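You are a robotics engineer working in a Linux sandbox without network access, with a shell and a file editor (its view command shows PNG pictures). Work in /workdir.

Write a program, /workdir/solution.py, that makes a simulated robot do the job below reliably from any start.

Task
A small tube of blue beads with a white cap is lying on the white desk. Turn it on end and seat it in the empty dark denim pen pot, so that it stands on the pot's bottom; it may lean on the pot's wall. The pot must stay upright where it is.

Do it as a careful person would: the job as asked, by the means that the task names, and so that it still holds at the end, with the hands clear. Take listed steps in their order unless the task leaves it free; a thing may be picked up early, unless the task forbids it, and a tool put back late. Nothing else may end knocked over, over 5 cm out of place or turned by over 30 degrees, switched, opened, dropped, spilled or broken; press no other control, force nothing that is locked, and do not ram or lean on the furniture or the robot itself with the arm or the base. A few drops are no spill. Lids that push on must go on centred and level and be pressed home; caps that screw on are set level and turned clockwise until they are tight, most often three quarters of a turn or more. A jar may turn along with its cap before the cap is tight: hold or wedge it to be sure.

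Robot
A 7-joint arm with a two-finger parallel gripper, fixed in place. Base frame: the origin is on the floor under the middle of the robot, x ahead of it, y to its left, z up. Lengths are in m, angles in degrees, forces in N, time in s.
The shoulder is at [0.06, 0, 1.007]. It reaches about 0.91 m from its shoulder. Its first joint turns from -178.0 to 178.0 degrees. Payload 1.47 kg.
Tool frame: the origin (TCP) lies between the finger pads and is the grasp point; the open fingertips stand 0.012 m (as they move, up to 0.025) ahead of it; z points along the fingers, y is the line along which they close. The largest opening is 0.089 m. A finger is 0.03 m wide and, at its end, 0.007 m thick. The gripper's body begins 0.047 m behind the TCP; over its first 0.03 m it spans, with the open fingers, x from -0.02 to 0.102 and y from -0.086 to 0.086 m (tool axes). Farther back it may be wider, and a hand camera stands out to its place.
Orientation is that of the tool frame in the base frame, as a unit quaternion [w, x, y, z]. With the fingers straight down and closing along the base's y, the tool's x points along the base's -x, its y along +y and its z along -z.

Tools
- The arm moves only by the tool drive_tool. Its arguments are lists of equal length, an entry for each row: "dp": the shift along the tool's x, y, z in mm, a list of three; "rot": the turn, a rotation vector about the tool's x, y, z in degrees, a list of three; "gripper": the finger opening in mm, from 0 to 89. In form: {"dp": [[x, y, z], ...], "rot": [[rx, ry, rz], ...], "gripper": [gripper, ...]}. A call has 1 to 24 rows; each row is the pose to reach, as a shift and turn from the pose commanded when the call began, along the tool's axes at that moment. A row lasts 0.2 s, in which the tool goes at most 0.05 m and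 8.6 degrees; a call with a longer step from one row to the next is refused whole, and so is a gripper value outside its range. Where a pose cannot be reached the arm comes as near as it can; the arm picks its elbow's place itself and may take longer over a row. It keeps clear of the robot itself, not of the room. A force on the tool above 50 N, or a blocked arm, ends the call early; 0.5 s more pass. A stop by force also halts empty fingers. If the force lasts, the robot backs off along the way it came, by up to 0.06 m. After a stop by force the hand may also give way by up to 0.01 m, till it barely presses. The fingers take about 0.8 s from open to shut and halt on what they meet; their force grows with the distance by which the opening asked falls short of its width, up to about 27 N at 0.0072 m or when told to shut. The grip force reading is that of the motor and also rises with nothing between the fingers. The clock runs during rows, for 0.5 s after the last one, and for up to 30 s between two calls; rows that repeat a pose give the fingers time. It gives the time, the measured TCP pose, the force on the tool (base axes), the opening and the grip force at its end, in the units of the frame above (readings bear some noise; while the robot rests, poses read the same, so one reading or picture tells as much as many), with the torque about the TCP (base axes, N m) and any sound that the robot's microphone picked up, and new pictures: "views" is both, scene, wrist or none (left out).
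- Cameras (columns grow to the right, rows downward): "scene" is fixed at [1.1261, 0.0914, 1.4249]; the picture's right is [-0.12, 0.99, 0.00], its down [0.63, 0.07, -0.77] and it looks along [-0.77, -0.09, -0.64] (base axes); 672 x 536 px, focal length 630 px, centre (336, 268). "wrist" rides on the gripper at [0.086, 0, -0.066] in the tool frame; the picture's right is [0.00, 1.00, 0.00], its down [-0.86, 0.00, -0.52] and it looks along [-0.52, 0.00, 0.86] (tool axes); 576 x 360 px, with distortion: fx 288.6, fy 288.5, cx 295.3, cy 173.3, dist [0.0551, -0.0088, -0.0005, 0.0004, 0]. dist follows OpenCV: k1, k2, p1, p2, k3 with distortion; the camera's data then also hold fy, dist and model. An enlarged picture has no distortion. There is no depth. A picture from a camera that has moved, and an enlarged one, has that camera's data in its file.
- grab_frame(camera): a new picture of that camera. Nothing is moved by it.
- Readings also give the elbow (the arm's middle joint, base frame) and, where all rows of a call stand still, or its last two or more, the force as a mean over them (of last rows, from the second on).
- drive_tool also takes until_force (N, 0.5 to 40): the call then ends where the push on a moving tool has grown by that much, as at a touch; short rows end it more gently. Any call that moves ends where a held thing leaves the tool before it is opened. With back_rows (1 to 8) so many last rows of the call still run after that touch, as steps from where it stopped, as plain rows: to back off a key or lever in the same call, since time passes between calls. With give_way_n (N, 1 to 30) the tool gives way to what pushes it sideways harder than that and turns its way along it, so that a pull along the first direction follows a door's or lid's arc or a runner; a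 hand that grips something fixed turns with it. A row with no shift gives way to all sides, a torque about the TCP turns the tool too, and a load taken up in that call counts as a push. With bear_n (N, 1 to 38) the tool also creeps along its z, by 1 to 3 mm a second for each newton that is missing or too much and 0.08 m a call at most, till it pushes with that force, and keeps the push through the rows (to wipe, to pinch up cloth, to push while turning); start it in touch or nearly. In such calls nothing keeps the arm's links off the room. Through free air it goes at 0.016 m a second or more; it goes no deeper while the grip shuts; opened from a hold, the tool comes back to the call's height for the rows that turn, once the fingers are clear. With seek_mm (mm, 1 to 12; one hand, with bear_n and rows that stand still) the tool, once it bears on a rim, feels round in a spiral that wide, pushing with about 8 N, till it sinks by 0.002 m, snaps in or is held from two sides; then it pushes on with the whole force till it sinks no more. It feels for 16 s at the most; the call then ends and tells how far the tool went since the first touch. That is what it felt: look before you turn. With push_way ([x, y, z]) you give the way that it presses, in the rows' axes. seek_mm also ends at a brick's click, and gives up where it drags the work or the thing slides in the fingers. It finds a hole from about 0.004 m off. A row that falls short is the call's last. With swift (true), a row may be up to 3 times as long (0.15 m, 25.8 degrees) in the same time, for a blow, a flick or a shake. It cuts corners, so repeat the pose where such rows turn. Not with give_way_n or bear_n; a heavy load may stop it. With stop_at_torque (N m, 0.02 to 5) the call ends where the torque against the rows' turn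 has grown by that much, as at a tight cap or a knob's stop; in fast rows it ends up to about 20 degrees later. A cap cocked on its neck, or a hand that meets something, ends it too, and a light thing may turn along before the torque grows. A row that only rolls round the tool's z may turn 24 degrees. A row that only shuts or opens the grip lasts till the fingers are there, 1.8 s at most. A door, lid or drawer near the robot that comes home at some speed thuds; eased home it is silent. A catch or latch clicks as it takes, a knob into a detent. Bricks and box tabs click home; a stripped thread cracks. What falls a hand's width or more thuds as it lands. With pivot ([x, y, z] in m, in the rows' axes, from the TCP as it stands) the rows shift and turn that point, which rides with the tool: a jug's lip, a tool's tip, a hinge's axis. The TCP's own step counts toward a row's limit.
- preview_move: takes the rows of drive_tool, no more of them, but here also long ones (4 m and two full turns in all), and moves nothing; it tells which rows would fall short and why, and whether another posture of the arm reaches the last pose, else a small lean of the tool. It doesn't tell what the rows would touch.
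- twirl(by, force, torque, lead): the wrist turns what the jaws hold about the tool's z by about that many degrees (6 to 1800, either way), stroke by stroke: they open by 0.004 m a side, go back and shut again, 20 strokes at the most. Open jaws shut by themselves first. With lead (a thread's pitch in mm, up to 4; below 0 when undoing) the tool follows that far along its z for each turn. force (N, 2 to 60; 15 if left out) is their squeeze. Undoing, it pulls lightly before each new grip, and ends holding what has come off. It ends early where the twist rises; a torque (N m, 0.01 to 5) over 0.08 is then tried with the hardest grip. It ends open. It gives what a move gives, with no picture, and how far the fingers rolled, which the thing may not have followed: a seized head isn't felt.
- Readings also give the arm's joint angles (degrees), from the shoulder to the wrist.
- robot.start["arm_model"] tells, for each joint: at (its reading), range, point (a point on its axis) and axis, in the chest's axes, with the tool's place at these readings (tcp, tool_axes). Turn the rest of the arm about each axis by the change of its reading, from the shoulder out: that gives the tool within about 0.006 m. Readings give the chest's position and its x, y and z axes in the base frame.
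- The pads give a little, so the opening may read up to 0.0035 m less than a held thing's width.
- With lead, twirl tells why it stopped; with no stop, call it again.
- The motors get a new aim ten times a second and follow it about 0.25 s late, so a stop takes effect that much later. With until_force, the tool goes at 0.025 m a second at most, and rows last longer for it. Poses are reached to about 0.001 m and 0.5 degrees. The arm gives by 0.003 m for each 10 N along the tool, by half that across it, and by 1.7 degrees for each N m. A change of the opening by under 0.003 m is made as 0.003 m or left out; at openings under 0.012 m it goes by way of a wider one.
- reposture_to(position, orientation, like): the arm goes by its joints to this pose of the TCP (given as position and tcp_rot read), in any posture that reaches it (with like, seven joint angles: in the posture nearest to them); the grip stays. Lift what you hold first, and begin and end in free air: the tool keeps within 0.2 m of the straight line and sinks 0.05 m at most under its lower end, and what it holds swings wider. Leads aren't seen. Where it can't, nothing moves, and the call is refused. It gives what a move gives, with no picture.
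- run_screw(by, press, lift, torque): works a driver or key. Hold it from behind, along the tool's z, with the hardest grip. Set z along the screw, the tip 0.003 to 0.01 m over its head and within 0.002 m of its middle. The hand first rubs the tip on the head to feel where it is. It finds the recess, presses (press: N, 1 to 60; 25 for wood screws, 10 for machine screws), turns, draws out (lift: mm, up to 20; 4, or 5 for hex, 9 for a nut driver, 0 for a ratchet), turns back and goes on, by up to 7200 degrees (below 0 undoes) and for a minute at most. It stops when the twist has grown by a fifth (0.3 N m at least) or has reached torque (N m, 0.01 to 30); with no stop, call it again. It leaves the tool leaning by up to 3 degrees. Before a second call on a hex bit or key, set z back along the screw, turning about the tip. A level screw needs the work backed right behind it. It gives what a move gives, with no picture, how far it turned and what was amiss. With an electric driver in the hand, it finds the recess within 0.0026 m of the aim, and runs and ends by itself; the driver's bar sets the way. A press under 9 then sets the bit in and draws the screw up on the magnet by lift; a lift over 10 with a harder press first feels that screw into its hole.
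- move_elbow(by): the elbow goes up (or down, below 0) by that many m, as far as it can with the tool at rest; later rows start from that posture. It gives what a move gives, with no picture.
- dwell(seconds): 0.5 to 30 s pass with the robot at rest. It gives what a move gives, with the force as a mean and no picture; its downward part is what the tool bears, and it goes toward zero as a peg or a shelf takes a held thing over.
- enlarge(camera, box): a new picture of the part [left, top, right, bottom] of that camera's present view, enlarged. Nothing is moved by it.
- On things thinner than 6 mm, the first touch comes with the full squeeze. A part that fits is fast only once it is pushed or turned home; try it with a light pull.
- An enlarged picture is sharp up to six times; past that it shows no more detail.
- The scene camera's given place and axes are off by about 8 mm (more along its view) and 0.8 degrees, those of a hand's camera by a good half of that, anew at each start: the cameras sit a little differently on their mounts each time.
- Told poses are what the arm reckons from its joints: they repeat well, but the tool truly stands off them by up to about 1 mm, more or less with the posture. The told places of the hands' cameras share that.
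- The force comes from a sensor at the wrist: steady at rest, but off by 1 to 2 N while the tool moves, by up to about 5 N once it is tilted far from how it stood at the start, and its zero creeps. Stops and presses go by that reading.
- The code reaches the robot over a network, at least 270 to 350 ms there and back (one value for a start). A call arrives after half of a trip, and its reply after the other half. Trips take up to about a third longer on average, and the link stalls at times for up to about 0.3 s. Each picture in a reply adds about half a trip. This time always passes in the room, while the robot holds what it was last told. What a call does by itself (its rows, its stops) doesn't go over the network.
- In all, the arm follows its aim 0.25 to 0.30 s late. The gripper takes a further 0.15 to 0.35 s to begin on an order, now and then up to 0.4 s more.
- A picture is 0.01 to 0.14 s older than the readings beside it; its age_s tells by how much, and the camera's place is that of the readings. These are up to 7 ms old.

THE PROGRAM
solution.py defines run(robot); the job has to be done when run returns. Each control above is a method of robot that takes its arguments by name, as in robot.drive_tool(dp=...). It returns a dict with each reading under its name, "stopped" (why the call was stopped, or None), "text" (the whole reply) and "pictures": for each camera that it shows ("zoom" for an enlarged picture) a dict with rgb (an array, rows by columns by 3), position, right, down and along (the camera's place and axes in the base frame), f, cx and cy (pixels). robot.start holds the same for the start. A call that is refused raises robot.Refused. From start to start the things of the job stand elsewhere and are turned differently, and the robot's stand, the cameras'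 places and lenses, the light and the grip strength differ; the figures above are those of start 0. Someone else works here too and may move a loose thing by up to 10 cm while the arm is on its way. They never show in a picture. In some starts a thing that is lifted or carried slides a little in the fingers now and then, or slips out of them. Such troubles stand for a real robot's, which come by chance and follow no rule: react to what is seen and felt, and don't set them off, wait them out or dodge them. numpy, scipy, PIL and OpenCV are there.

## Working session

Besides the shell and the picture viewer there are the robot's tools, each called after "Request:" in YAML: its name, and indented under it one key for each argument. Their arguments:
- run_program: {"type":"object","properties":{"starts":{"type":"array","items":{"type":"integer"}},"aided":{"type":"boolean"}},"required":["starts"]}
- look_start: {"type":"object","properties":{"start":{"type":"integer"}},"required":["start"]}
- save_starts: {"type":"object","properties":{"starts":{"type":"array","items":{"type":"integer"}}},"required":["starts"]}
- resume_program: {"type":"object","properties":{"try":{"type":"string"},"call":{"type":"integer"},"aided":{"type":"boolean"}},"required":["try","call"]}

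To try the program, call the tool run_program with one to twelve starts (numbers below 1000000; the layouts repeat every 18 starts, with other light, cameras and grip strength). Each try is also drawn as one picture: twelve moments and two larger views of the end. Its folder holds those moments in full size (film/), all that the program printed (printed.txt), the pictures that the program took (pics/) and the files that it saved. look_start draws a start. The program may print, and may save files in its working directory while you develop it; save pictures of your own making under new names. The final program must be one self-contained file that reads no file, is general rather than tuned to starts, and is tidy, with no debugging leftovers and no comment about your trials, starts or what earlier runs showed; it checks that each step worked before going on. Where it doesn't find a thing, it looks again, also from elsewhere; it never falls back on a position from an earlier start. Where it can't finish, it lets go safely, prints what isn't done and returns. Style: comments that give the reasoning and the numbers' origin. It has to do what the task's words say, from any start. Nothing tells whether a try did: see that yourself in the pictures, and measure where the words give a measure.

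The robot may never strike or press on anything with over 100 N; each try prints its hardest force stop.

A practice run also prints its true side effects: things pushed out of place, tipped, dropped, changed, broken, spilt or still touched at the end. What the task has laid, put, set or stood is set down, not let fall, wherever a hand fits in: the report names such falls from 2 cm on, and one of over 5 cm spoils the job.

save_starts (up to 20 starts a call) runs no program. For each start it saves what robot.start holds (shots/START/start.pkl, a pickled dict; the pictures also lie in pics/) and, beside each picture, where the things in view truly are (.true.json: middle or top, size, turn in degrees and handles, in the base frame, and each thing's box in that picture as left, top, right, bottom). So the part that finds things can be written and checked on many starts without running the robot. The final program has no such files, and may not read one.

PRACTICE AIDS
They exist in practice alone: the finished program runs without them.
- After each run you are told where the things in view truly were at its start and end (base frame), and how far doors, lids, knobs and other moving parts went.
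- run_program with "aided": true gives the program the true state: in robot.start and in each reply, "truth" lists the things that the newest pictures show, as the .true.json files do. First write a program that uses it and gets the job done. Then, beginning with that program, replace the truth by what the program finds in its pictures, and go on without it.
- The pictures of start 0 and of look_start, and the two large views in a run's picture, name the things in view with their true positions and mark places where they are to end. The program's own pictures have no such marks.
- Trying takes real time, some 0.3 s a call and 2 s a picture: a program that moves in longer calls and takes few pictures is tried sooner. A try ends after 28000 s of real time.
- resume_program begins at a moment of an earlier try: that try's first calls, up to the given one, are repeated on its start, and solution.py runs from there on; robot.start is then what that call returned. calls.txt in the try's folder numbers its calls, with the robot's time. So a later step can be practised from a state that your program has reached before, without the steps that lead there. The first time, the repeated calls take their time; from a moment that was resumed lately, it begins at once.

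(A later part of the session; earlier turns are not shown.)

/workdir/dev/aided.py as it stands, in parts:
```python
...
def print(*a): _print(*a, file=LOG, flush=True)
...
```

Request:
run_program:
  starts: [3,4,5,6,7,8,9,11,12,13,14,17]
  aided: true

```text
start 3: the program ran to its end; ended at 121 s after 57 calls; force stops 0; side effects: none; picture: runs/006_start3/film.png
truly, at the start (base frame, m): tube of seed beads middle [0.336, 0.578, 0.751], turned -127.0 degrees; denim pen pot middle [0.495, 0.438, 0.805], turned -172.0 degrees
truly, at the end (base frame, m): tube of seed beads middle [0.622, 0.387, 0.75], turned 51.0 degrees; denim pen pot middle [0.495, 0.438, 0.805], turned -172.0 degrees; mouse middle [0.685, 0.301, 0.759], turned -30.0 degrees; desk mat middle [0.594, 0.484, 0.741], turned -43.0 degrees; laptop lid middle [0.707, 0.601, 0.767], turned to -0.0 degrees (shut 0.0, open 105.0); laptop middle [0.707, 0.601, 0.75], turned -47.0 degrees; laptop cord middle [0.47, 0.733, 0.747]
truly, parts that move: laptop lid turns from 0 (shut) to 105 (open) degrees: -0 at the start, -0 to -0 on the way, -0 at the end; stapler arm turns from 0 (shut) to 7 (open) degrees: -0 at the start, -0 to -0 on the way, -0 at the end; printer output tray slides from 0 (shut) to 85 (open) mm: 75 at the start, 75 to 75 on the way, 75 at the end

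start 4: the program ran to its end; ended at 164 s after 66 calls; force stops 0; side effects: none; picture: runs/006_start4/film.png
truly, at the start (base frame, m): tube of seed beads middle [0.482, 0.48, 0.751], turned -70.0 degrees; denim pen pot middle [0.578, 0.371, 0.805], turned 146.0 degrees
truly, at the end (base frame, m): tube of seed beads middle [0.578, 0.37, 0.787], turned -55.0 degrees; denim pen pot middle [0.578, 0.371, 0.805], turned 146.0 degrees; desk mat middle [0.558, 0.449, 0.741], turned -43.0 degrees; mouse middle [0.649, 0.266, 0.759], turned -30.0 degrees; laptop lid middle [0.672, 0.566, 0.767], turned to -0.0 degrees (shut 0.0, open 105.0); laptop middle [0.672, 0.566, 0.75], turned -47.0 degrees; printer output tray middle [0.725, 0.06, 0.761], slid to 0.075 (shut 0.0, open 0.085); laptop cord middle [0.434, 0.698, 0.747]
truly, parts that move: laptop lid turns from 0 (shut) to 105 (open) degrees: -0 at the start, -0 to -0 on the way, -0 at the end; printer output tray slides from 0 (shut) to 85 (open) mm: 75 at the start, 75 to 75 on the way, 75 at the end

start 5: the program ran to its end; ended at 84 s after 32 calls; force stops 0; side effects: none; picture: runs/006_start5/film.png
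truly, at the start (base frame, m): tube of seed beads middle [0.404, 0.483, 0.751], turned 31.0 degrees; denim pen pot middle [0.494, 0.373, 0.805], turned -24.0 degrees
truly, at the end (base frame, m): tube of seed beads middle [0.495, 0.373, 0.787], turned -49.0 degrees; denim pen pot middle [0.494, 0.373, 0.805], turned -24.0 degrees; desk mat middle [0.558, 0.449, 0.741], turned -43.0 degrees; mouse middle [0.649, 0.266, 0.759], turned -30.0 degrees; laptop lid middle [0.672, 0.566, 0.767], turned to -0.0 degrees (shut 0.0, open 105.0); laptop middle [0.672, 0.566, 0.75], turned -47.0 degrees; laptop cord middle [0.434, 0.698, 0.747]; printer output tray middle [0.725, 0.06, 0.761], slid to 0.075 (shut 0.0, open 0.085)
truly, parts that move: laptop lid turns from 0 (shut) to 105 (open) degrees: -0 at the start, -0 to -0 on the way, -0 at the end; stapler arm turns from 0 (shut) to 7 (open) degrees: -0 at the start, -0 to -0 on the way, -0 at the end; printer output tray slides from 0 (shut) to 85 (open) mm: 75 at the start, 75 to 75 on the way, 75 at the end

start 6: the program ran to its end; ended at 125 s after 49 calls; force stops 0; side effects: none; picture: runs/006_start6/film.png
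truly, at the start (base frame, m): tube of seed beads middle [0.49, 0.535, 0.751], turned 24.0 degrees; denim pen pot middle [0.568, 0.378, 0.805], turned -132.0 degrees
truly, at the end (base frame, m): tube of seed beads middle [0.568, 0.378, 0.787], turned -53.0 degrees; denim pen pot middle [0.568, 0.378, 0.805], turned -132.0 degrees; mouse middle [0.684, 0.301, 0.759], turned -30.0 degrees; desk mat middle [0.594, 0.484, 0.741], turned -43.0 degrees; laptop lid middle [0.707, 0.601, 0.767], turned to -0.0 degrees (shut 0.0, open 105.0); laptop middle [0.707, 0.601, 0.75], turned -47.0 degrees; printer output tray middle [0.76, 0.095, 0.761], slid to 0.075 (shut 0.0, open 0.085); laptop cord middle [0.47, 0.733, 0.747]
truly, parts that move: laptop lid turns from 0 (shut) to 105 (open) degrees: -0 at the start, -0 to -0 on the way, -0 at the end; extension board switch turns from -7 (shut) to 7 (open) degrees: 7 at the start, 7 to 7 on the way, 7 at the end; stapler arm turns from 0 (shut) to 7 (open) degrees: -0 at the start, -0 to -0 on the way, -0 at the end; printer output tray slides from 0 (shut) to 85 (open) mm: 75 at the start, 75 to 75 on the way, 75 at the end

start 7: the program ran to its end; ended at 116 s after 45 calls; force stops 0; side effects: none; picture: runs/006_start7/film.png
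truly, at the start (base frame, m): tube of seed beads middle [0.445, 0.514, 0.751], turned 34.0 degrees; denim pen pot middle [0.52, 0.422, 0.805], turned -56.0 degrees
truly, at the end (base frame, m): tube of seed beads middle [0.518, 0.423, 0.787], turned -48.0 degrees; denim pen pot middle [0.52, 0.422, 0.805], turned -56.0 degrees; desk mat middle [0.594, 0.484, 0.741], turned -43.0 degrees; mouse middle [0.684, 0.301, 0.759], turned -30.0 degrees; laptop lid middle [0.707, 0.602, 0.767], turned to -0.0 degrees (shut 0.0, open 105.0); laptop middle [0.707, 0.601, 0.75], turned -47.0 degrees; laptop cord middle [0.469, 0.733, 0.747]; printer output tray middle [0.76, 0.095, 0.761], slid to 0.075 (shut 0.0, open 0.085)
truly, parts that move: laptop lid turns from 0 (shut) to 105 (open) degrees: -0 at the start, -0 to -0 on the way, -0 at the end; printer output tray slides from 0 (shut) to 85 (open) mm: 75 at the start, 75 to 75 on the way, 75 at the end

start 8: the program ran to its end; ended at 81 s after 32 calls; force stops 0; side effects: none; picture: runs/006_start8/film.png
truly, at the start (base frame, m): tube of seed beads middle [0.503, 0.452, 0.751], turned 51.0 degrees; denim pen pot middle [0.604, 0.412, 0.805], turned 51.0 degrees
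truly, at the end (base frame, m): tube of seed beads middle [0.605, 0.413, 0.787], turned -53.0 degrees; denim pen pot middle [0.604, 0.412, 0.805], turned 51.0 degrees; desk mat middle [0.664, 0.484, 0.741], turned -43.0 degrees; mouse middle [0.755, 0.302, 0.759], turned -30.0 degrees; laptop lid middle [0.778, 0.602, 0.767], turned to -0.0 degrees (shut 0.0, open 105.0); laptop middle [0.778, 0.601, 0.75], turned -47.0 degrees; laptop cord middle [0.54, 0.733, 0.747]
truly, parts that move: laptop lid turns from 0 (shut) to 105 (open) degrees: -0 at the start, -0 to -0 on the way, -0 at the end; stapler arm turns from 0 (shut) to 7 (open) degrees: -0 at the start, -0 to -0 on the way, -0 at the end; printer output tray slides from 0 (shut) to 85 (open) mm: 75 at the start, 75 to 75 on the way, 75 at the end

start 9: the program ran to its end; ended at 121 s after 47 calls; force stops 0; side effects: none; picture: runs/006_start9/film.png
truly, at the start (base frame, m): tube of seed beads middle [0.358, 0.481, 0.751], turned -14.0 degrees; denim pen pot middle [0.52, 0.428, 0.805], turned 95.0 degrees
truly, at the end (base frame, m): tube of seed beads middle [0.52, 0.428, 0.787], turned -47.0 degrees; denim pen pot middle [0.52, 0.428, 0.805], turned 95.0 degrees; desk mat middle [0.558, 0.449, 0.741], turned -43.0 degrees; mouse middle [0.649, 0.266, 0.759], turned -30.0 degrees; laptop lid middle [0.672, 0.566, 0.767], turned to -0.0 degrees (shut 0.0, open 105.0); laptop middle [0.672, 0.566, 0.75], turned -47.0 degrees; laptop cord middle [0.434, 0.698, 0.747]
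truly, parts that move: laptop lid turns from 0 (shut) to 105 (open) degrees: -0 at the start, -0 to -0 on the way, -0 at the end; printer output tray slides from 0 (shut) to 85 (open) mm: 75 at the start, 75 to 75 on the way, 75 at the end; scanner lid turns from 0 (shut) to 70 (open) degrees: -0 at the start, -0 to -0 on the way, -0 at the end

start 11: the program ran to its end; ended at 81 s after 32 calls; force stops 0; side effects: none; picture: runs/006_start11/film.png
truly, at the start (base frame, m): tube of seed beads middle [0.49, 0.421, 0.751], turned 165.0 degrees; denim pen pot middle [0.616, 0.328, 0.805], turned 124.0 degrees
truly, at the end (base frame, m): tube of seed beads middle [0.617, 0.328, 0.787], turned -59.0 degrees; denim pen pot middle [0.616, 0.328, 0.805], turned 124.0 degrees; mouse middle [0.72, 0.266, 0.759], turned -30.0 degrees; desk mat middle [0.629, 0.449, 0.741], turned -43.0 degrees; laptop lid middle [0.743, 0.566, 0.767], turned to -0.0 degrees (shut 0.0, open 105.0); laptop middle [0.742, 0.566, 0.75], turned -47.0 degrees; printer output tray middle [0.796, 0.06, 0.761], slid to 0.075 (shut 0.0, open 0.085); laptop cord middle [0.505, 0.698, 0.747]
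truly, parts that move: laptop lid turns from 0 (shut) to 105 (open) degrees: -0 at the start, -0 to -0 on the way, -0 at the end; extension board switch turns from -7 (shut) to 7 (open) degrees: 7 at the start, 7 to 7 on the way, 7 at the end; stapler arm turns from 0 (shut) to 7 (open) degrees: -0 at the start, -0 to -0 on the way, -0 at the end; printer output tray slides from 0 (shut) to 85 (open) mm: 75 at the start, 75 to 75 on the way, 75 at the end

start 12: the program ran to its end; ended at 87 s after 36 calls; force stops 0; side effects: none; picture: runs/006_start12/film.png
truly, at the start (base frame, m): tube of seed beads middle [0.75, 0.046, 0.751], turned 30.0 degrees; denim pen pot middle [0.731, -0.08, 0.805], turned 13.0 degrees
truly, at the end (base frame, m): tube of seed beads middle [0.732, -0.079, 0.787], turned -97.0 degrees; denim pen pot middle [0.731, -0.08, 0.805], turned 13.0 degrees; desk mat middle [0.762, -0.028, 0.741], turned -89.0 degrees; mouse middle [0.697, -0.221, 0.759], turned -75.0 degrees; laptop lid middle [0.925, -0.025, 0.767], turned to -0.0 degrees (shut 0.0, open 105.0); laptop middle [0.925, -0.025, 0.75], turned -92.0 degrees; laptop cord middle [0.851, 0.236, 0.747]; printer output tray middle [0.605, -0.421, 0.761], slid to 0.075 (shut 0.0, open 0.085); printer power key middle [0.798, -0.47, 0.884], slid to -0.0 (shut 0.0, open 0.003); printer copy key middle [0.798, -0.5, 0.884], slid to -0.0 (shut 0.0, open 0.003)
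truly, parts that move: laptop lid turns from 0 (shut) to 105 (open) degrees: -0 at the start, -0 to -0 on the way, -0 at the end; printer output tray slides from 0 (shut) to 85 (open) mm: 75 at the start, 75 to 75 on the way, 75 at the end; extension board switch turns from -7 (shut) to 7 (open) degrees: 7 at the start, 7 to 7 on the way, 7 at the end; stapler arm turns from 0 (shut) to 7 (open) degrees: -0 at the start, -0 to -0 on the way, -0 at the end; printer power key slides from 0 (shut) to 3 (open) mm: -0 at the start, -0 to -0 on the way, -0 at the end; printer copy key slides from 0 (shut) to 3 (open) mm: -0 at the start, -0 to -0 on the way, -0 at the end

start 13: the program ran to its end; ended at 108 s after 43 calls; force stops 0; side effects: none; picture: runs/006_start13/film.png
truly, at the start (base frame, m): tube of seed beads middle [0.448, 0.413, 0.751], turned -140.0 degrees; denim pen pot middle [0.631, 0.334, 0.805], turned -127.0 degrees
truly, at the end (base frame, m): tube of seed beads middle [0.63, 0.335, 0.787], turned -60.0 degrees; denim pen pot middle [0.631, 0.334, 0.805], turned -127.0 degrees; mouse middle [0.684, 0.231, 0.759], turned -30.0 degrees; desk mat middle [0.594, 0.413, 0.741], turned -43.0 degrees; laptop lid middle [0.707, 0.531, 0.767], turned to -0.0 degrees (shut 0.0, open 105.0); laptop middle [0.707, 0.531, 0.75], turned -47.0 degrees; printer output tray middle [0.76, 0.025, 0.761], slid to 0.075 (shut 0.0, open 0.085); laptop cord middle [0.469, 0.663, 0.747]
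truly, parts that move: laptop lid turns from 0 (shut) to 105 (open) degrees: -0 at the start, -0 to -0 on the way, -0 at the end; stapler arm turns from 0 (shut) to 7 (open) degrees: -0 at the start, -0 to -0 on the way, -0 at the end; printer output tray slides from 0 (shut) to 85 (open) mm: 75 at the start, 75 to 75 on the way, 75 at the end

start 14: the program ran to its end; ended at 83 s after 33 calls; force stops 0; side effects: none; picture: runs/006_start14/film.png
truly, at the start (base frame, m): tube of seed beads middle [0.372, 0.543, 0.751], turned -179.0 degrees; denim pen pot middle [0.505, 0.445, 0.805], turned 102.0 degrees
truly, at the end (base frame, m): tube of seed beads middle [0.504, 0.446, 0.787], turned -45.0 degrees; denim pen pot middle [0.505, 0.445, 0.805], turned 102.0 degrees; desk mat middle [0.594, 0.484, 0.741], turned -43.0 degrees; mouse middle [0.684, 0.301, 0.759], turned -30.0 degrees; laptop lid middle [0.707, 0.602, 0.767], turned to -0.0 degrees (shut 0.0, open 105.0); laptop middle [0.707, 0.601, 0.75], turned -47.0 degrees; laptop cord middle [0.469, 0.733, 0.747]
truly, parts that move: laptop lid turns from 0 (shut) to 105 (open) degrees: -0 at the start, -0 to -0 on the way, -0 at the end; stapler arm turns from 0 (shut) to 7 (open) degrees: -0 at the start, -0 to -0 on the way, -0 at the end; printer output tray slides from 0 (shut) to 85 (open) mm: 75 at the start, 75 to 75 on the way, 75 at the end

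start 17: the program ran to its end; ended at 100 s after 54 calls; force stops 0; side effects: none; picture: runs/006_start17/film.png
truly, at the start (base frame, m): tube of seed beads middle [0.325, 0.571, 0.751], turned 23.0 degrees; denim pen pot middle [0.471, 0.52, 0.805], turned 176.0 degrees
truly, at the end (base frame, m): tube of seed beads middle [0.325, 0.571, 0.751], turned 23.0 degrees; denim pen pot middle [0.471, 0.52, 0.805], turned 176.0 degrees; desk mat middle [0.594, 0.484, 0.741], turned -43.0 degrees; laptop cord middle [0.469, 0.733, 0.747]; order slip middle [0.279, 0.8, 0.74], its own corners [[0.147, 0.806, 0.74], [0.223, 0.679, 0.74], [0.411, 0.793, 0.74], [0.335, 0.92, 0.74]], 100% lying open; laptop lid middle [0.707, 0.602, 0.767], turned to -0.0 degrees (shut 0.0, open 105.0); laptop middle [0.707, 0.601, 0.75], turned -47.0 degrees; chalk holder middle [0.311, 0.851, 0.75], turned 10.0 degrees; stapler middle [0.232, 0.835, 0.75], turned -80.0 degrees
truly, parts that move: laptop lid turns from 0 (shut) to 105 (open) degrees: -0 at the start, -0 to -0 on the way, -0 at the end; stapler arm turns from 0 (shut) to 7 (open) degrees: -0 at the start, -0 to -0 on the way, -0 at the end
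```

```bash
cd /workdir; for s in 3 17; do echo == $s; grep -v -e survey -e '^loop' runs/006_start$s/log.txt | cut -c1-130 | head -48; done; echo == 4; grep -v -e survey -e '^loop' runs/006_start4/log.txt | cut -c1-130 | head -40; grep -e MISS -e STOP -e MOVED -e NO runs/006_*/log.txt | cut -c1-250
```

```text
== 3
start     t=0.0 open 88.9 tube ([0.336, 0.578, 0.751], -127.0, 0) in hand [-330, 114, 422]
pick False (0, 0, 0, 0.041, np.float64(0.111))
hover     t=21.8 open 33.7 tube ([0.336, 0.578, 0.751], -127.0, 0) in hand [-2, 0, 166]
low       t=24.1 open 33.7 tube ([0.336, 0.578, 0.751], -127.0, 0) in hand [1, 1, 28]
touch err 0.0000
closed    t=31.2 open 16.1 tube ([0.336, 0.578, 0.751], -128.0, 0) in hand [1, 0, 18]
lifted    t=33.6 open 16.1 tube ([0.335, 0.578, 0.899], -127.0, 1) in hand [1, -1, 17]
put [0.605 0.368 0.742] -120 0.03
over      t=37.2 open 16.1 tube ([0.605, 0.367, 0.899], -176.0, 0) in hand [1, 0, 17]
down      t=39.5 open 16.1 tube ([0.605, 0.368, 0.763], -176.0, 0) in hand [1, 0, 17]
put err 0.0001 True
released  t=45.3 open 34.1 tube ([0.605, 0.368, 0.751], -176.0, 0) in hand [0, 0, 18]
pick True (0, 45.0, 0, 0.055, np.float64(0.062))
hover     t=50.7 open 34.1 tube ([0.605, 0.368, 0.751], -176.0, 0) in hand [-103, 1, 131]
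low       t=53.0 open 34.1 tube ([0.622, 0.308, 0.751], -170.0, 0) in hand [-54, 13, -8]
pick True (0, 45.0, 0, 0.055, np.float64(0.117))
hover     t=57.3 open 34.1 tube ([0.622, 0.308, 0.751], -170.0, 0) in hand [-106, -1, 129]
low       t=59.6 open 34.1 tube ([0.622, 0.308, 0.751], -170.0, 0) in hand [-10, 1, 35]
touch err -0.0005
closed    t=66.6 open 16.1 tube ([0.621, 0.308, 0.751], -170.0, 0) in hand [-2, -1, 28]
lifted    t=69.2 open 16.1 tube ([0.621, 0.308, 0.932], -170.0, 1) in hand [-1, -1, 28]
put [0.605 0.358 0.742] -135 0.033
STOP stopped in row 20: the held thing left the tool; the commanded pose is now the measured one
over      t=74.3 open 0.0 tube ([0.622, 0.387, 0.75], 51.0, 90) in hand [59, 73, 190]
hover2    t=78.1 open 40.0 tube ([0.622, 0.387, 0.75], 51.0, 90) in hand [1, 0, 167]
low2      t=80.0 open 40.0 tube ([0.622, 0.387, 0.75], 51.0, 90) in hand [-1, 0, 115]
closed2   t=83.5 open 0.0 tube ([0.622, 0.387, 0.75], 51.0, 90) in hand [0, 0, 91]
hover2    t=87.4 open 40.0 tube ([0.622, 0.387, 0.75], 51.0, 90) in hand [-1, 0, 166]
low2      t=89.2 open 40.0 tube ([0.622, 0.387, 0.75], 51.0, 90) in hand [1, -1, 116]
closed2   t=92.8 open 0.0 tube ([0.622, 0.387, 0.75], 51.0, 90) in hand [0, 0, 90]
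hover2    t=96.7 open 40.0 tube ([0.622, 0.387, 0.75], 51.0, 90) in hand [-1, 0, 167]
low2      t=98.5 open 40.0 tube ([0.622, 0.387, 0.75], 51.0, 90) in hand [1, 0, 115]
closed2   t=102.1 open 0.0 tube ([0.622, 0.387, 0.75], 51.0, 90) in hand [0, 0, 90]
hover2    t=106.1 open 40.0 tube ([0.622, 0.387, 0.75], 51.0, 90) in hand [1, 0, 166]
low2      t=108.0 open 40.0 tube ([0.622, 0.387, 0.75], 51.0, 90) in hand [-1, 0, 116]
closed2   t=111.5 open 0.0 tube ([0.622, 0.387, 0.75], 51.0, 90) in hand [0, -1, 91]
hover2    t=115.4 open 40.0 tube ([0.622, 0.387, 0.75], 51.0, 90) in hand [-1, 1, 166]
low2      t=117.2 open 40.0 tube ([0.622, 0.387, 0.75], 51.0, 90) in hand [0, 0, 116]
closed2   t=121.0 open 0.0 tube ([0.622, 0.387, 0.75], 51.0, 90) in hand [0, 0, 90]
== 17
start     t=0.0 open 88.9 tube ([0.325, 0.571, 0.751], 23.0, 0) in hand [129, 488, 389]
MISS 0.0049 21.7 [0.346 0.487 0.961] [175.1, -45.2, -89.1, 111.1, -76.1, 75.9, 132.2] der); short by 0.002 m and 3.0 degrees)
joints allow a turn about the tool's z of: [40.0, -300.0]
chest position: [-0.0, -0.0001, 1.007]
chest axes: [[1.0, 0.0, 0.0], [0.0, 1.0, 0.0], [0.0, 0.0, 1.0]]
pick False (0, 0, 0, 0.041, np.float64(0.055))
MISS 0.0998 50.5 [0.325 0.571 0.917] [175.2, -44.2, -89.7, 110.8, -74.8, 75.2, 132.0] der); short by 0.012 m and 6.0 degrees)
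joints allow a turn about the tool's z of: [40.0, -300.0]
chest position: [-0.0, -0.0001, 1.007]
chest axes: [[1.0, 0.0, 0.0], [0.0, 1.0, 0.0], [0.0, 0.0, 1.0]]
hover     t=14.4 open 34.3 tube ([0.325, 0.571, 0.751], 23.0, 0) in hand [-135, -5, 186]
MISS 0.2028 50.5 [0.325 0.571 0.78 ] [175.3, -44.2, -89.8, 110.9, -74.9, 75.1, 132.1] der); short by 0.025 m and 6.0 degrees)
joints allow a turn about the tool's z of: [40.0, -300.0]
chest position: [-0.0, -0.0001, 1.007]
chest axes: [[1.0, 0.0, 0.0], [0.0, 1.0, 0.0], [0.0, 0.0, 1.0]]
low       t=15.7 open 34.3 tube ([0.325, 0.571, 0.751], 23.0, 0) in hand [-134, -5, 185]
touch err 0.1870
MISS 0.0008 44.7 [0.353 0.486 0.956] [175.6, -42.5, -92.6, 109.7, -70.5, 72.3, 134.6] der); short by 0.002 m and 7.0 degrees)
joints allow a turn about the tool's z of: [40.0, -310.0]
chest position: [-0.0, -0.0001, 1.007]
chest axes: [[1.0, 0.0, 0.0], [0.0, 1.0, 0.0], [0.0, 0.0, 1.0]]
closed    t=21.7 open 0.0 tube ([0.325, 0.571, 0.751], 23.0, 0) in hand [-128, 0, 183]
pick False (0, 0, 0, 0.041, np.float64(0.055))
MISS 0.0987 44.3 [0.325 0.571 0.917] [175.3, -42.4, -92.5, 110.0, -70.8, 71.9, 135.3] der); short by 0.014 m and 6.0 degrees)
joints allow a turn about the tool's z of: [40.0, -310.0]
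chest position: [-0.0, -0.0001, 1.007]
chest axes: [[1.0, 0.0, 0.0], [0.0, 1.0, 0.0], [0.0, 0.0, 1.0]]
hover     t=24.0 open 34.1 tube ([0.325, 0.571, 0.751], 23.0, 0) in hand [-129, 2, 183]
MISS 0.1981 43.7 [0.325 0.571 0.78 ] [175.3, -44.2, -91.5, 109.6, -71.8, 73.5, 135.8] der); short by 0.028 m and 6.0 degrees)
joints allow a turn about the tool's z of: [40.0, -310.0]
chest position: [-0.0, -0.0001, 1.007]
chest axes: [[1.0, 0.0, 0.0], [0.0, 1.0, 0.0], [0.0, 0.0, 1.0]]
low       t=25.4 open 34.1 tube ([0.325, 0.571, 0.751], 23.0, 0) in hand [-128, 2, 184]
touch err 0.1787
MISS 0.0015 40.6 [0.356 0.485 0.947] [175.2, -50.6, -89.0, 109.2, -75.7, 77.5, 139.3] der); short by 0.002 m and 3.0 degrees)
joints allow a turn about the tool's z of: [30.0, -310.0]
chest position: [-0.0, -0.0001, 1.007]
chest axes: [[1.0, 0.0, 0.0], [0.0, 1.0, 0.0], [0.0, 0.0, 1.0]]
closed    t=31.6 open 0.0 tube ([0.325, 0.571, 0.751], 23.0, 0) in hand [-124, 5, 177]
pick False (0, 0, 0, 0.041, np.float64(0.055))
MISS 0.0971 40.6 [0.325 0.571 0.917] [175.2, -50.5, -89.0, 109.2, -75.7, 77.5, 139.3] der); short by 0.016 m and 7.0 degrees)
joints allow a turn about the tool's z of: [30.0, -310.0]
chest position: [-0.0, -0.0001, 1.007]
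chest axes: [[1.0, 0.0, 0.0], [0.0, 1.0, 0.0], [0.0, 0.0, 1.0]]
hover     t=34.0 open 34.1 tube ([0.325, 0.571, 0.751], 23.0, 0) in hand [-124, 5, 177]
MISS 0.1905 40.2 [0.325 0.571 0.78 ] [175.4, -50.5, -89.3, 109.1, -75.7, 77.5, 139.8] der); short by 0.031 m and 6.0 degrees)
joints allow a turn about the tool's z of: [30.0, -310.0]
chest position: [-0.0, -0.0001, 1.007]
== 4
start     t=0.0 open 88.9 tube ([0.482, 0.48, 0.751], -70.0, 0) in hand [-368, -37, 368]
pick False (0, 0, 0, 0.041, np.float64(0.039))
hover     t=23.6 open 33.9 tube ([0.482, 0.48, 0.751], -70.0, 0) in hand [-1, 0, 166]
low       t=25.8 open 33.9 tube ([0.482, 0.48, 0.751], -70.0, 0) in hand [-1, 0, 28]
touch err -0.0003
closed    t=32.6 open 16.0 tube ([0.482, 0.479, 0.751], -70.0, 0) in hand [0, -1, 17]
lifted    t=35.0 open 16.0 tube ([0.481, 0.479, 0.9], -70.0, 0) in hand [0, 0, 17]
put [0.458 0.441 0.742] -150 0.032
STOP stopped in row 14: the held thing left the tool; the commanded pose is now the measured one
over      t=40.7 open 0.0 tube ([0.465, 0.453, 0.751], -151.0, 0) in hand [2, 3, 166]
pick False (0, 0, 0, 0.041, np.float64(0.038))
hover     t=43.1 open 33.9 tube ([0.465, 0.453, 0.751], -151.0, 0) in hand [0, 0, 166]
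low       t=45.3 open 33.9 tube ([0.465, 0.453, 0.751], -151.0, 0) in hand [1, 0, 28]
touch err -0.0005
closed    t=52.4 open 16.0 tube ([0.465, 0.453, 0.751], -151.0, 0) in hand [1, 0, 17]
lifted    t=54.8 open 16.0 tube ([0.465, 0.452, 0.901], -151.0, 0) in hand [0, 0, 16]
put [0.458 0.441 0.742] -150 0.031
over      t=59.4 open 16.0 tube ([0.458, 0.442, 0.9], 168.0, 0) in hand [1, 0, 17]
down      t=61.6 open 16.0 tube ([0.458, 0.441, 0.763], 168.0, 0) in hand [1, 0, 16]
put err -0.0002 True
released  t=67.1 open 33.9 tube ([0.458, 0.441, 0.751], 168.0, 0) in hand [1, 0, 17]
pick True (0, 45.0, 0, 0.055, np.float64(0.022))
hover     t=72.6 open 33.9 tube ([0.458, 0.441, 0.751], 168.0, 0) in hand [-105, 0, 130]
low       t=74.9 open 33.9 tube ([0.458, 0.441, 0.751], 168.0, 0) in hand [-10, 0, 35]
touch err -0.0009
closed    t=82.0 open 16.0 tube ([0.459, 0.441, 0.751], 168.0, 0) in hand [-1, 1, 27]
STOP stopped in row 7: the held thing left the tool; the commanded pose is now the measured one
lifted    t=84.3 open 0.0 tube ([0.459, 0.442, 0.751], 167.0, 0) in hand [-128, 1, 155]
pick True (0, 45.0, 0, 0.055, np.float64(0.022))
hover     t=86.5 open 33.9 tube ([0.459, 0.442, 0.751], 167.0, 0) in hand [-104, 0, 130]
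low       t=88.7 open 33.9 tube ([0.459, 0.442, 0.751], 167.0, 0) in hand [-10, 0, 35]
touch err -0.0010
closed    t=96.0 open 16.0 tube ([0.459, 0.442, 0.751], 167.0, 0) in hand [-2, 0, 27]
STOP stopped in row 6: the held thing left the tool; the commanded pose is now the measured one
lifted    t=98.3 open 0.0 tube ([0.459, 0.441, 0.751], 166.0, 0) in hand [-121, 0, 147]
pick True (0, 45.0, 0, 0.055, np.float64(0.022))
hover     t=100.5 open 33.9 tube ([0.459, 0.441, 0.751], 166.0, 0) in hand [-104, 0, 130]
low       t=102.8 open 33.9 tube ([0.459, 0.441, 0.751], 166.0, 0) in hand [-10, 1, 35]
touch err -0.0010
closed    t=109.9 open 16.0 tube ([0.459, 0.441, 0.751], 166.0, 0) in hand [-2, 1, 27]
runs/006_start17/log.txt:MISS 0.0049 21.7 [0.346 0.487 0.961] [175.1, -45.2, -89.1, 111.1, -76.1, 75.9, 132.2] der); short by 0.002 m and 3.0 degrees)
runs/006_start17/log.txt:MISS 0.0998 50.5 [0.325 0.571 0.917] [175.2, -44.2, -89.7, 110.8, -74.8, 75.2, 132.0] der); short by 0.012 m and 6.0 degrees)
runs/006_start17/log.txt:MISS 0.2028 50.5 [0.325 0.571 0.78 ] [175.3, -44.2, -89.8, 110.9, -74.9, 75.1, 132.1] der); short by 0.025 m and 6.0 degrees)
runs/006_start17/log.txt:MISS 0.0008 44.7 [0.353 0.486 0.956] [175.6, -42.5, -92.6, 109.7, -70.5, 72.3, 134.6] der); short by 0.002 m and 7.0 degrees)
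runs/006_start17/log.txt:MISS 0.0987 44.3 [0.325 0.571 0.917] [175.3, -42.4, -92.5, 110.0, -70.8, 71.9, 135.3] der); short by 0.014 m and 6.0 degrees)
runs/006_start17/log.txt:MISS 0.1981 43.7 [0.325 0.571 0.78 ] [175.3, -44.2, -91.5, 109.6, -71.8, 73.5, 135.8] der); short by 0.028 m and 6.0 degrees)
runs/006_start17/log.txt:MISS 0.0015 40.6 [0.356 0.485 0.947] [175.2, -50.6, -89.0, 109.2, -75.7, 77.5, 139.3] der); short by 0.002 m and 3.0 degrees)
runs/006_start17/log.txt:MISS 0.0971 40.6 [0.325 0.571 0.917] [175.2, -50.5, -89.0, 109.2, -75.7, 77.5, 139.3] der); short by 0.016 m and 7.0 degrees)
runs/006_start17/log.txt:MISS 0.1905 40.2 [0.325 0.571 0.78 ] [175.4, -50.5, -89.3, 109.1, -75.7, 77.5, 139.8] der); short by 0.031 m and 6.0 degrees)
runs/006_start17/log.txt:MISS 0.0013 37.8 [0.36  0.484 0.936] [175.4, -53.2, -89.2, 108.9, -77.0, 78.1, 141.8] der); short by 0.001 m and 4.0 degrees)
runs/006_start17/log.txt:MISS 0.0963 37.8 [0.325 0.571 0.917] [175.4, -53.2, -89.3, 108.9, -77.0, 78.1, 141.8] der); short by 0.016 m and 6.0 degrees)
runs/006_start17/log.txt:MISS 0.1827 37.3 [0.325 0.571 0.78 ] [175.6, -53.1, -89.4, 108.8, -76.9, 78.2, 142.2] lder); short by 0.03 m and 6.0 degrees)
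runs/006_start17/log.txt:MISS 0.0017 35.4 [0.362 0.483 0.926] [175.4, -56.5, -88.9, 109.1, -79.3, 79.3, 144.5] der); short by 0.001 m and 4.0 degrees)
runs/006_start17/log.txt:MISS 0.0966 35.4 [0.325 0.571 0.917] [175.4, -56.5, -88.9, 109.1, -79.3, 79.3, 144.5] der); short by 0.016 m and 6.0 degrees)
runs/006_start17/log.txt:MISS 0.1742 34.7 [0.325 0.571 0.78 ] [175.3, -55.6, -89.5, 108.9, -78.2, 78.4, 144.6] der); short by 0.028 m and 6.0 degrees)
runs/006_start17/log.txt:MISS 0.0010 33.4 [0.366 0.482 0.907] [175.2, -60.1, -89.1, 109.9, -82.2, 79.7, 147.1] der); short by 0.001 m and 6.0 degrees)
runs/006_start17/log.txt:MISS 0.0976 32.6 [0.325 0.571 0.917] [175.3, -55.6, -90.7, 109.0, -77.8, 77.0, 146.3] der); short by 0.019 m and 6.0 degrees)
runs/006_start17/log.txt:MISS 0.1686 32.7 [0.325 0.571 0.78 ] [175.2, -55.7, -90.6, 109.0, -77.8, 76.9, 146.2] der); short by 0.034 m and 7.0 degrees)
runs/006_start17/log.txt:MISS 0.0011 30.9 [0.368 0.481 0.903] [175.2, -61.8, -88.8, 109.0, -82.3, 80.6, 148.4] der); short by 0.001 m and 5.0 degrees)
runs/006_start17/log.txt:MISS 0.0994 30.4 [0.325 0.571 0.917] [175.4, -56.4, -90.6, 108.2, -77.4, 77.6, 147.5] der); short by 0.019 m and 6.0 degrees)
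runs/006_start17/log.txt:MISS 0.1690 30.6 [0.325 0.571 0.78 ] [175.3, -56.4, -90.5, 108.2, -77.4, 77.6, 147.5] der); short by 0.034 m and 6.0 degrees)
runs/006_start17/log.txt:MISS 0.0016 28.7 [0.37  0.481 0.899] [175.5, -62.1, -89.5, 108.5, -81.8, 80.3, 150.0] der); short by 0.001 m and 4.0 degrees)
runs/006_start17/log.txt:MISS 0.1012 28.4 [0.325 0.571 0.917] [175.2, -59.4, -88.8, 107.2, -78.4, 80.1, 148.5] der); short by 0.019 m and 5.0 degrees)
runs/006_start17/log.txt:MISS 0.1703 28.1 [0.325 0.571 0.78 ] [175.6, -59.3, -89.0, 106.9, -78.3, 80.2, 148.9] der); short by 0.034 m and 5.0 degrees)
runs/006_start17/log.txt:MISS 0.0009 27.8 [0.373 0.481 0.899] [175.3, -58.0, -92.3, 108.5, -78.5, 76.1, 150.1] der); short by 0.002 m and 7.0 degrees)
runs/006_start3/log.txt:STOP stopped in row 20: the held thing left the tool; the commanded pose is now the measured one
runs/006_start4/log.txt:STOP stopped in row 14: the held thing left the tool; the commanded pose is now the measured one
runs/006_start4/log.txt:STOP stopped in row 7: the held thing left the tool; the commanded pose is now the measured one
runs/006_start4/log.txt:STOP stopped in row 6: the held thing left the tool; the commanded pose is now the measured one
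```

```bash
cd /workdir; cat > dev/slides.py <<'EOF'
import pickle, sys, glob, numpy as np
for d in sys.argv[1:]:
    S=pickle.load(open(d+'/shots.pkl','rb'))
    out=[]; ref=None; last=None; pot=None
    for s in S:
        t=s['tube']
        if s['pot'] is not None:
            if pot is not None and np.linalg.norm(s['pot']-pot)>0.003: out.append('POT moved %s at %s t=%.0f'%(np.round((s['pot']-pot)[:2]*1000),s['tag'],s['clock']))
            pot=s['pot']
        if t is None: continue
        h=1000*s['R'].T@(t[0]-s['p'])
        if s['tag'].startswith('closed'): ref=h if s['opening']>0.01 else None
        elif s['tag'] in('lifted','over','down','lifted2','overpot','inpot','deep') and ref is not None:
            if s['opening']<0.01: out.append('DROP at %s t=%.0f'%(s['tag'],s['clock'])); ref=None
            elif np.linalg.norm(h-ref)>2.5: out.append('slide %s tilt %s at %s'%(np.round(h-ref),t[2],s['tag'])); ref=h
        elif s['tag'] in('survey','hover','low','hover2','low2') and last is not None and last[1] in ('survey','start','hover','hover2','backed','released') and np.linalg.norm(t[0]-last[0])>0.004:
            out.append('tube moved %s at %s t=%.0f'%(np.round((t[0]-last[0])*1000),s['tag'],s['clock']))
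        last=(t[0],s['tag'])
    print(d.split('/')[-1],'; '.join(out))
EOF
python3 dev/slides.py runs/005_* runs/006_*; grep -e seat runs/006_*/log.txt | cut -c1-90;  grep -e pick runs/006_*/log.txt | grep -v start17 | cut -c10-100 | uniq
```

```text
005_start1 
005_start10 tube moved [ 85. -14.   0.] at low t=20
005_start16 
005_start2 
006_start11 
006_start12 tube moved [-35.  42.   0.] at low t=22; slide [-2.  0.  3.] tilt 93 at over
006_start13 
006_start14 slide [-4.  2.  3.] tilt 92 at over
006_start17 
006_start3 tube moved [ 17. -60.   0.] at low t=53
006_start4 DROP at over t=41; DROP at lifted t=84; DROP at lifted t=98
006_start5 
006_start6 tube moved [-7. -9.  1.] at low t=18
006_start7 slide [0. 0. 4.] tilt 91 at over; slide [-0. -1.  3.] tilt 90 at inpot
006_start8 
006_start9 
runs/006_start11/log.txt:seat TCP below rim 0.0218 True [0.3, 0.2, 0.4]
runs/006_start12/log.txt:seat TCP below rim 0.0226 True [0.2, 0.0, 1.0]
runs/006_start13/log.txt:seat TCP below rim 0.0230 True [0.5, -0.2, 0.7]
runs/006_start14/log.txt:seat TCP below rim 0.0208 True [0.2, 0.3, 0.2]
runs/006_start4/log.txt:seat TCP below rim 0.0226 True [-0.3, -0.2, 0.6]
runs/006_start5/log.txt:seat TCP below rim 0.0219 True [-0.2, 0.0, 0.5]
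runs/006_start6/log.txt:seat TCP below rim 0.0220 True [-0.2, -0.1, 0.5]
runs/006_start7/log.txt:seat TCP below rim 0.0192 True [-0.1, 0.5, 0.5]
runs/006_start8/log.txt:seat TCP below rim 0.0217 True [0.0, 0.5, 0.3]
runs/006_start9/log.txt:seat TCP below rim 0.0226 True [0.1, 0.1, 0.3]
start11/log.txt:pick True (0, 45.0, 0, 0.055, np.float64(0.036))
start12/log.txt:pick True (0, 45.0, 0, 0.055, np.float64(0.062))
start12/log.txt:pick True (0, 45.0, 0, 0.055, np.float64(0.106))
start13/log.txt:pick False (0, 0, 0, 0.041, np.float64(0.098))
start13/log.txt:pick True (0, 45.0, 0, 0.055, np.float64(0.026))
start14/log.txt:pick True (0, 45.0, 0, 0.055, np.float64(0.038))
start3/log.txt:pick False (0, 0, 0, 0.041, np.float64(0.111))
start3/log.txt:pick True (0, 45.0, 0, 0.055, np.float64(0.062))
start3/log.txt:pick True (0, 45.0, 0, 0.055, np.float64(0.117))
start4/log.txt:pick False (0, 0, 0, 0.041, np.float64(0.039))
start4/log.txt:pick False (0, 0, 0, 0.041, np.float64(0.038))
start4/log.txt:pick True (0, 45.0, 0, 0.055, np.float64(0.022))
start5/log.txt:pick True (0, 45.0, 0, 0.055, np.float64(0.087))
start6/log.txt:pick False (0, 0, 0, 0.041, np.float64(0.025))
start6/log.txt:pick False (1, 0, 0, 0.041, np.float64(0.07))
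start6/log.txt:pick True (0, 45.0, 0, 0.055, np.float64(0.08))
start7/log.txt:pick False (1, 0, 0, 0.056, np.float64(0.033))
start7/log.txt:pick True (0, 45.0, 0, 0.055, np.float64(0.064))
start8/log.txt:pick True (0, 45.0, 0, 0.055, np.float64(0.051))
start9/log.txt:pick False (1, 0, 0, 0.041, np.float64(0.06))
start9/log.txt:pick True (0, 45.0, 0, 0.055, np.float64(0.062))
```

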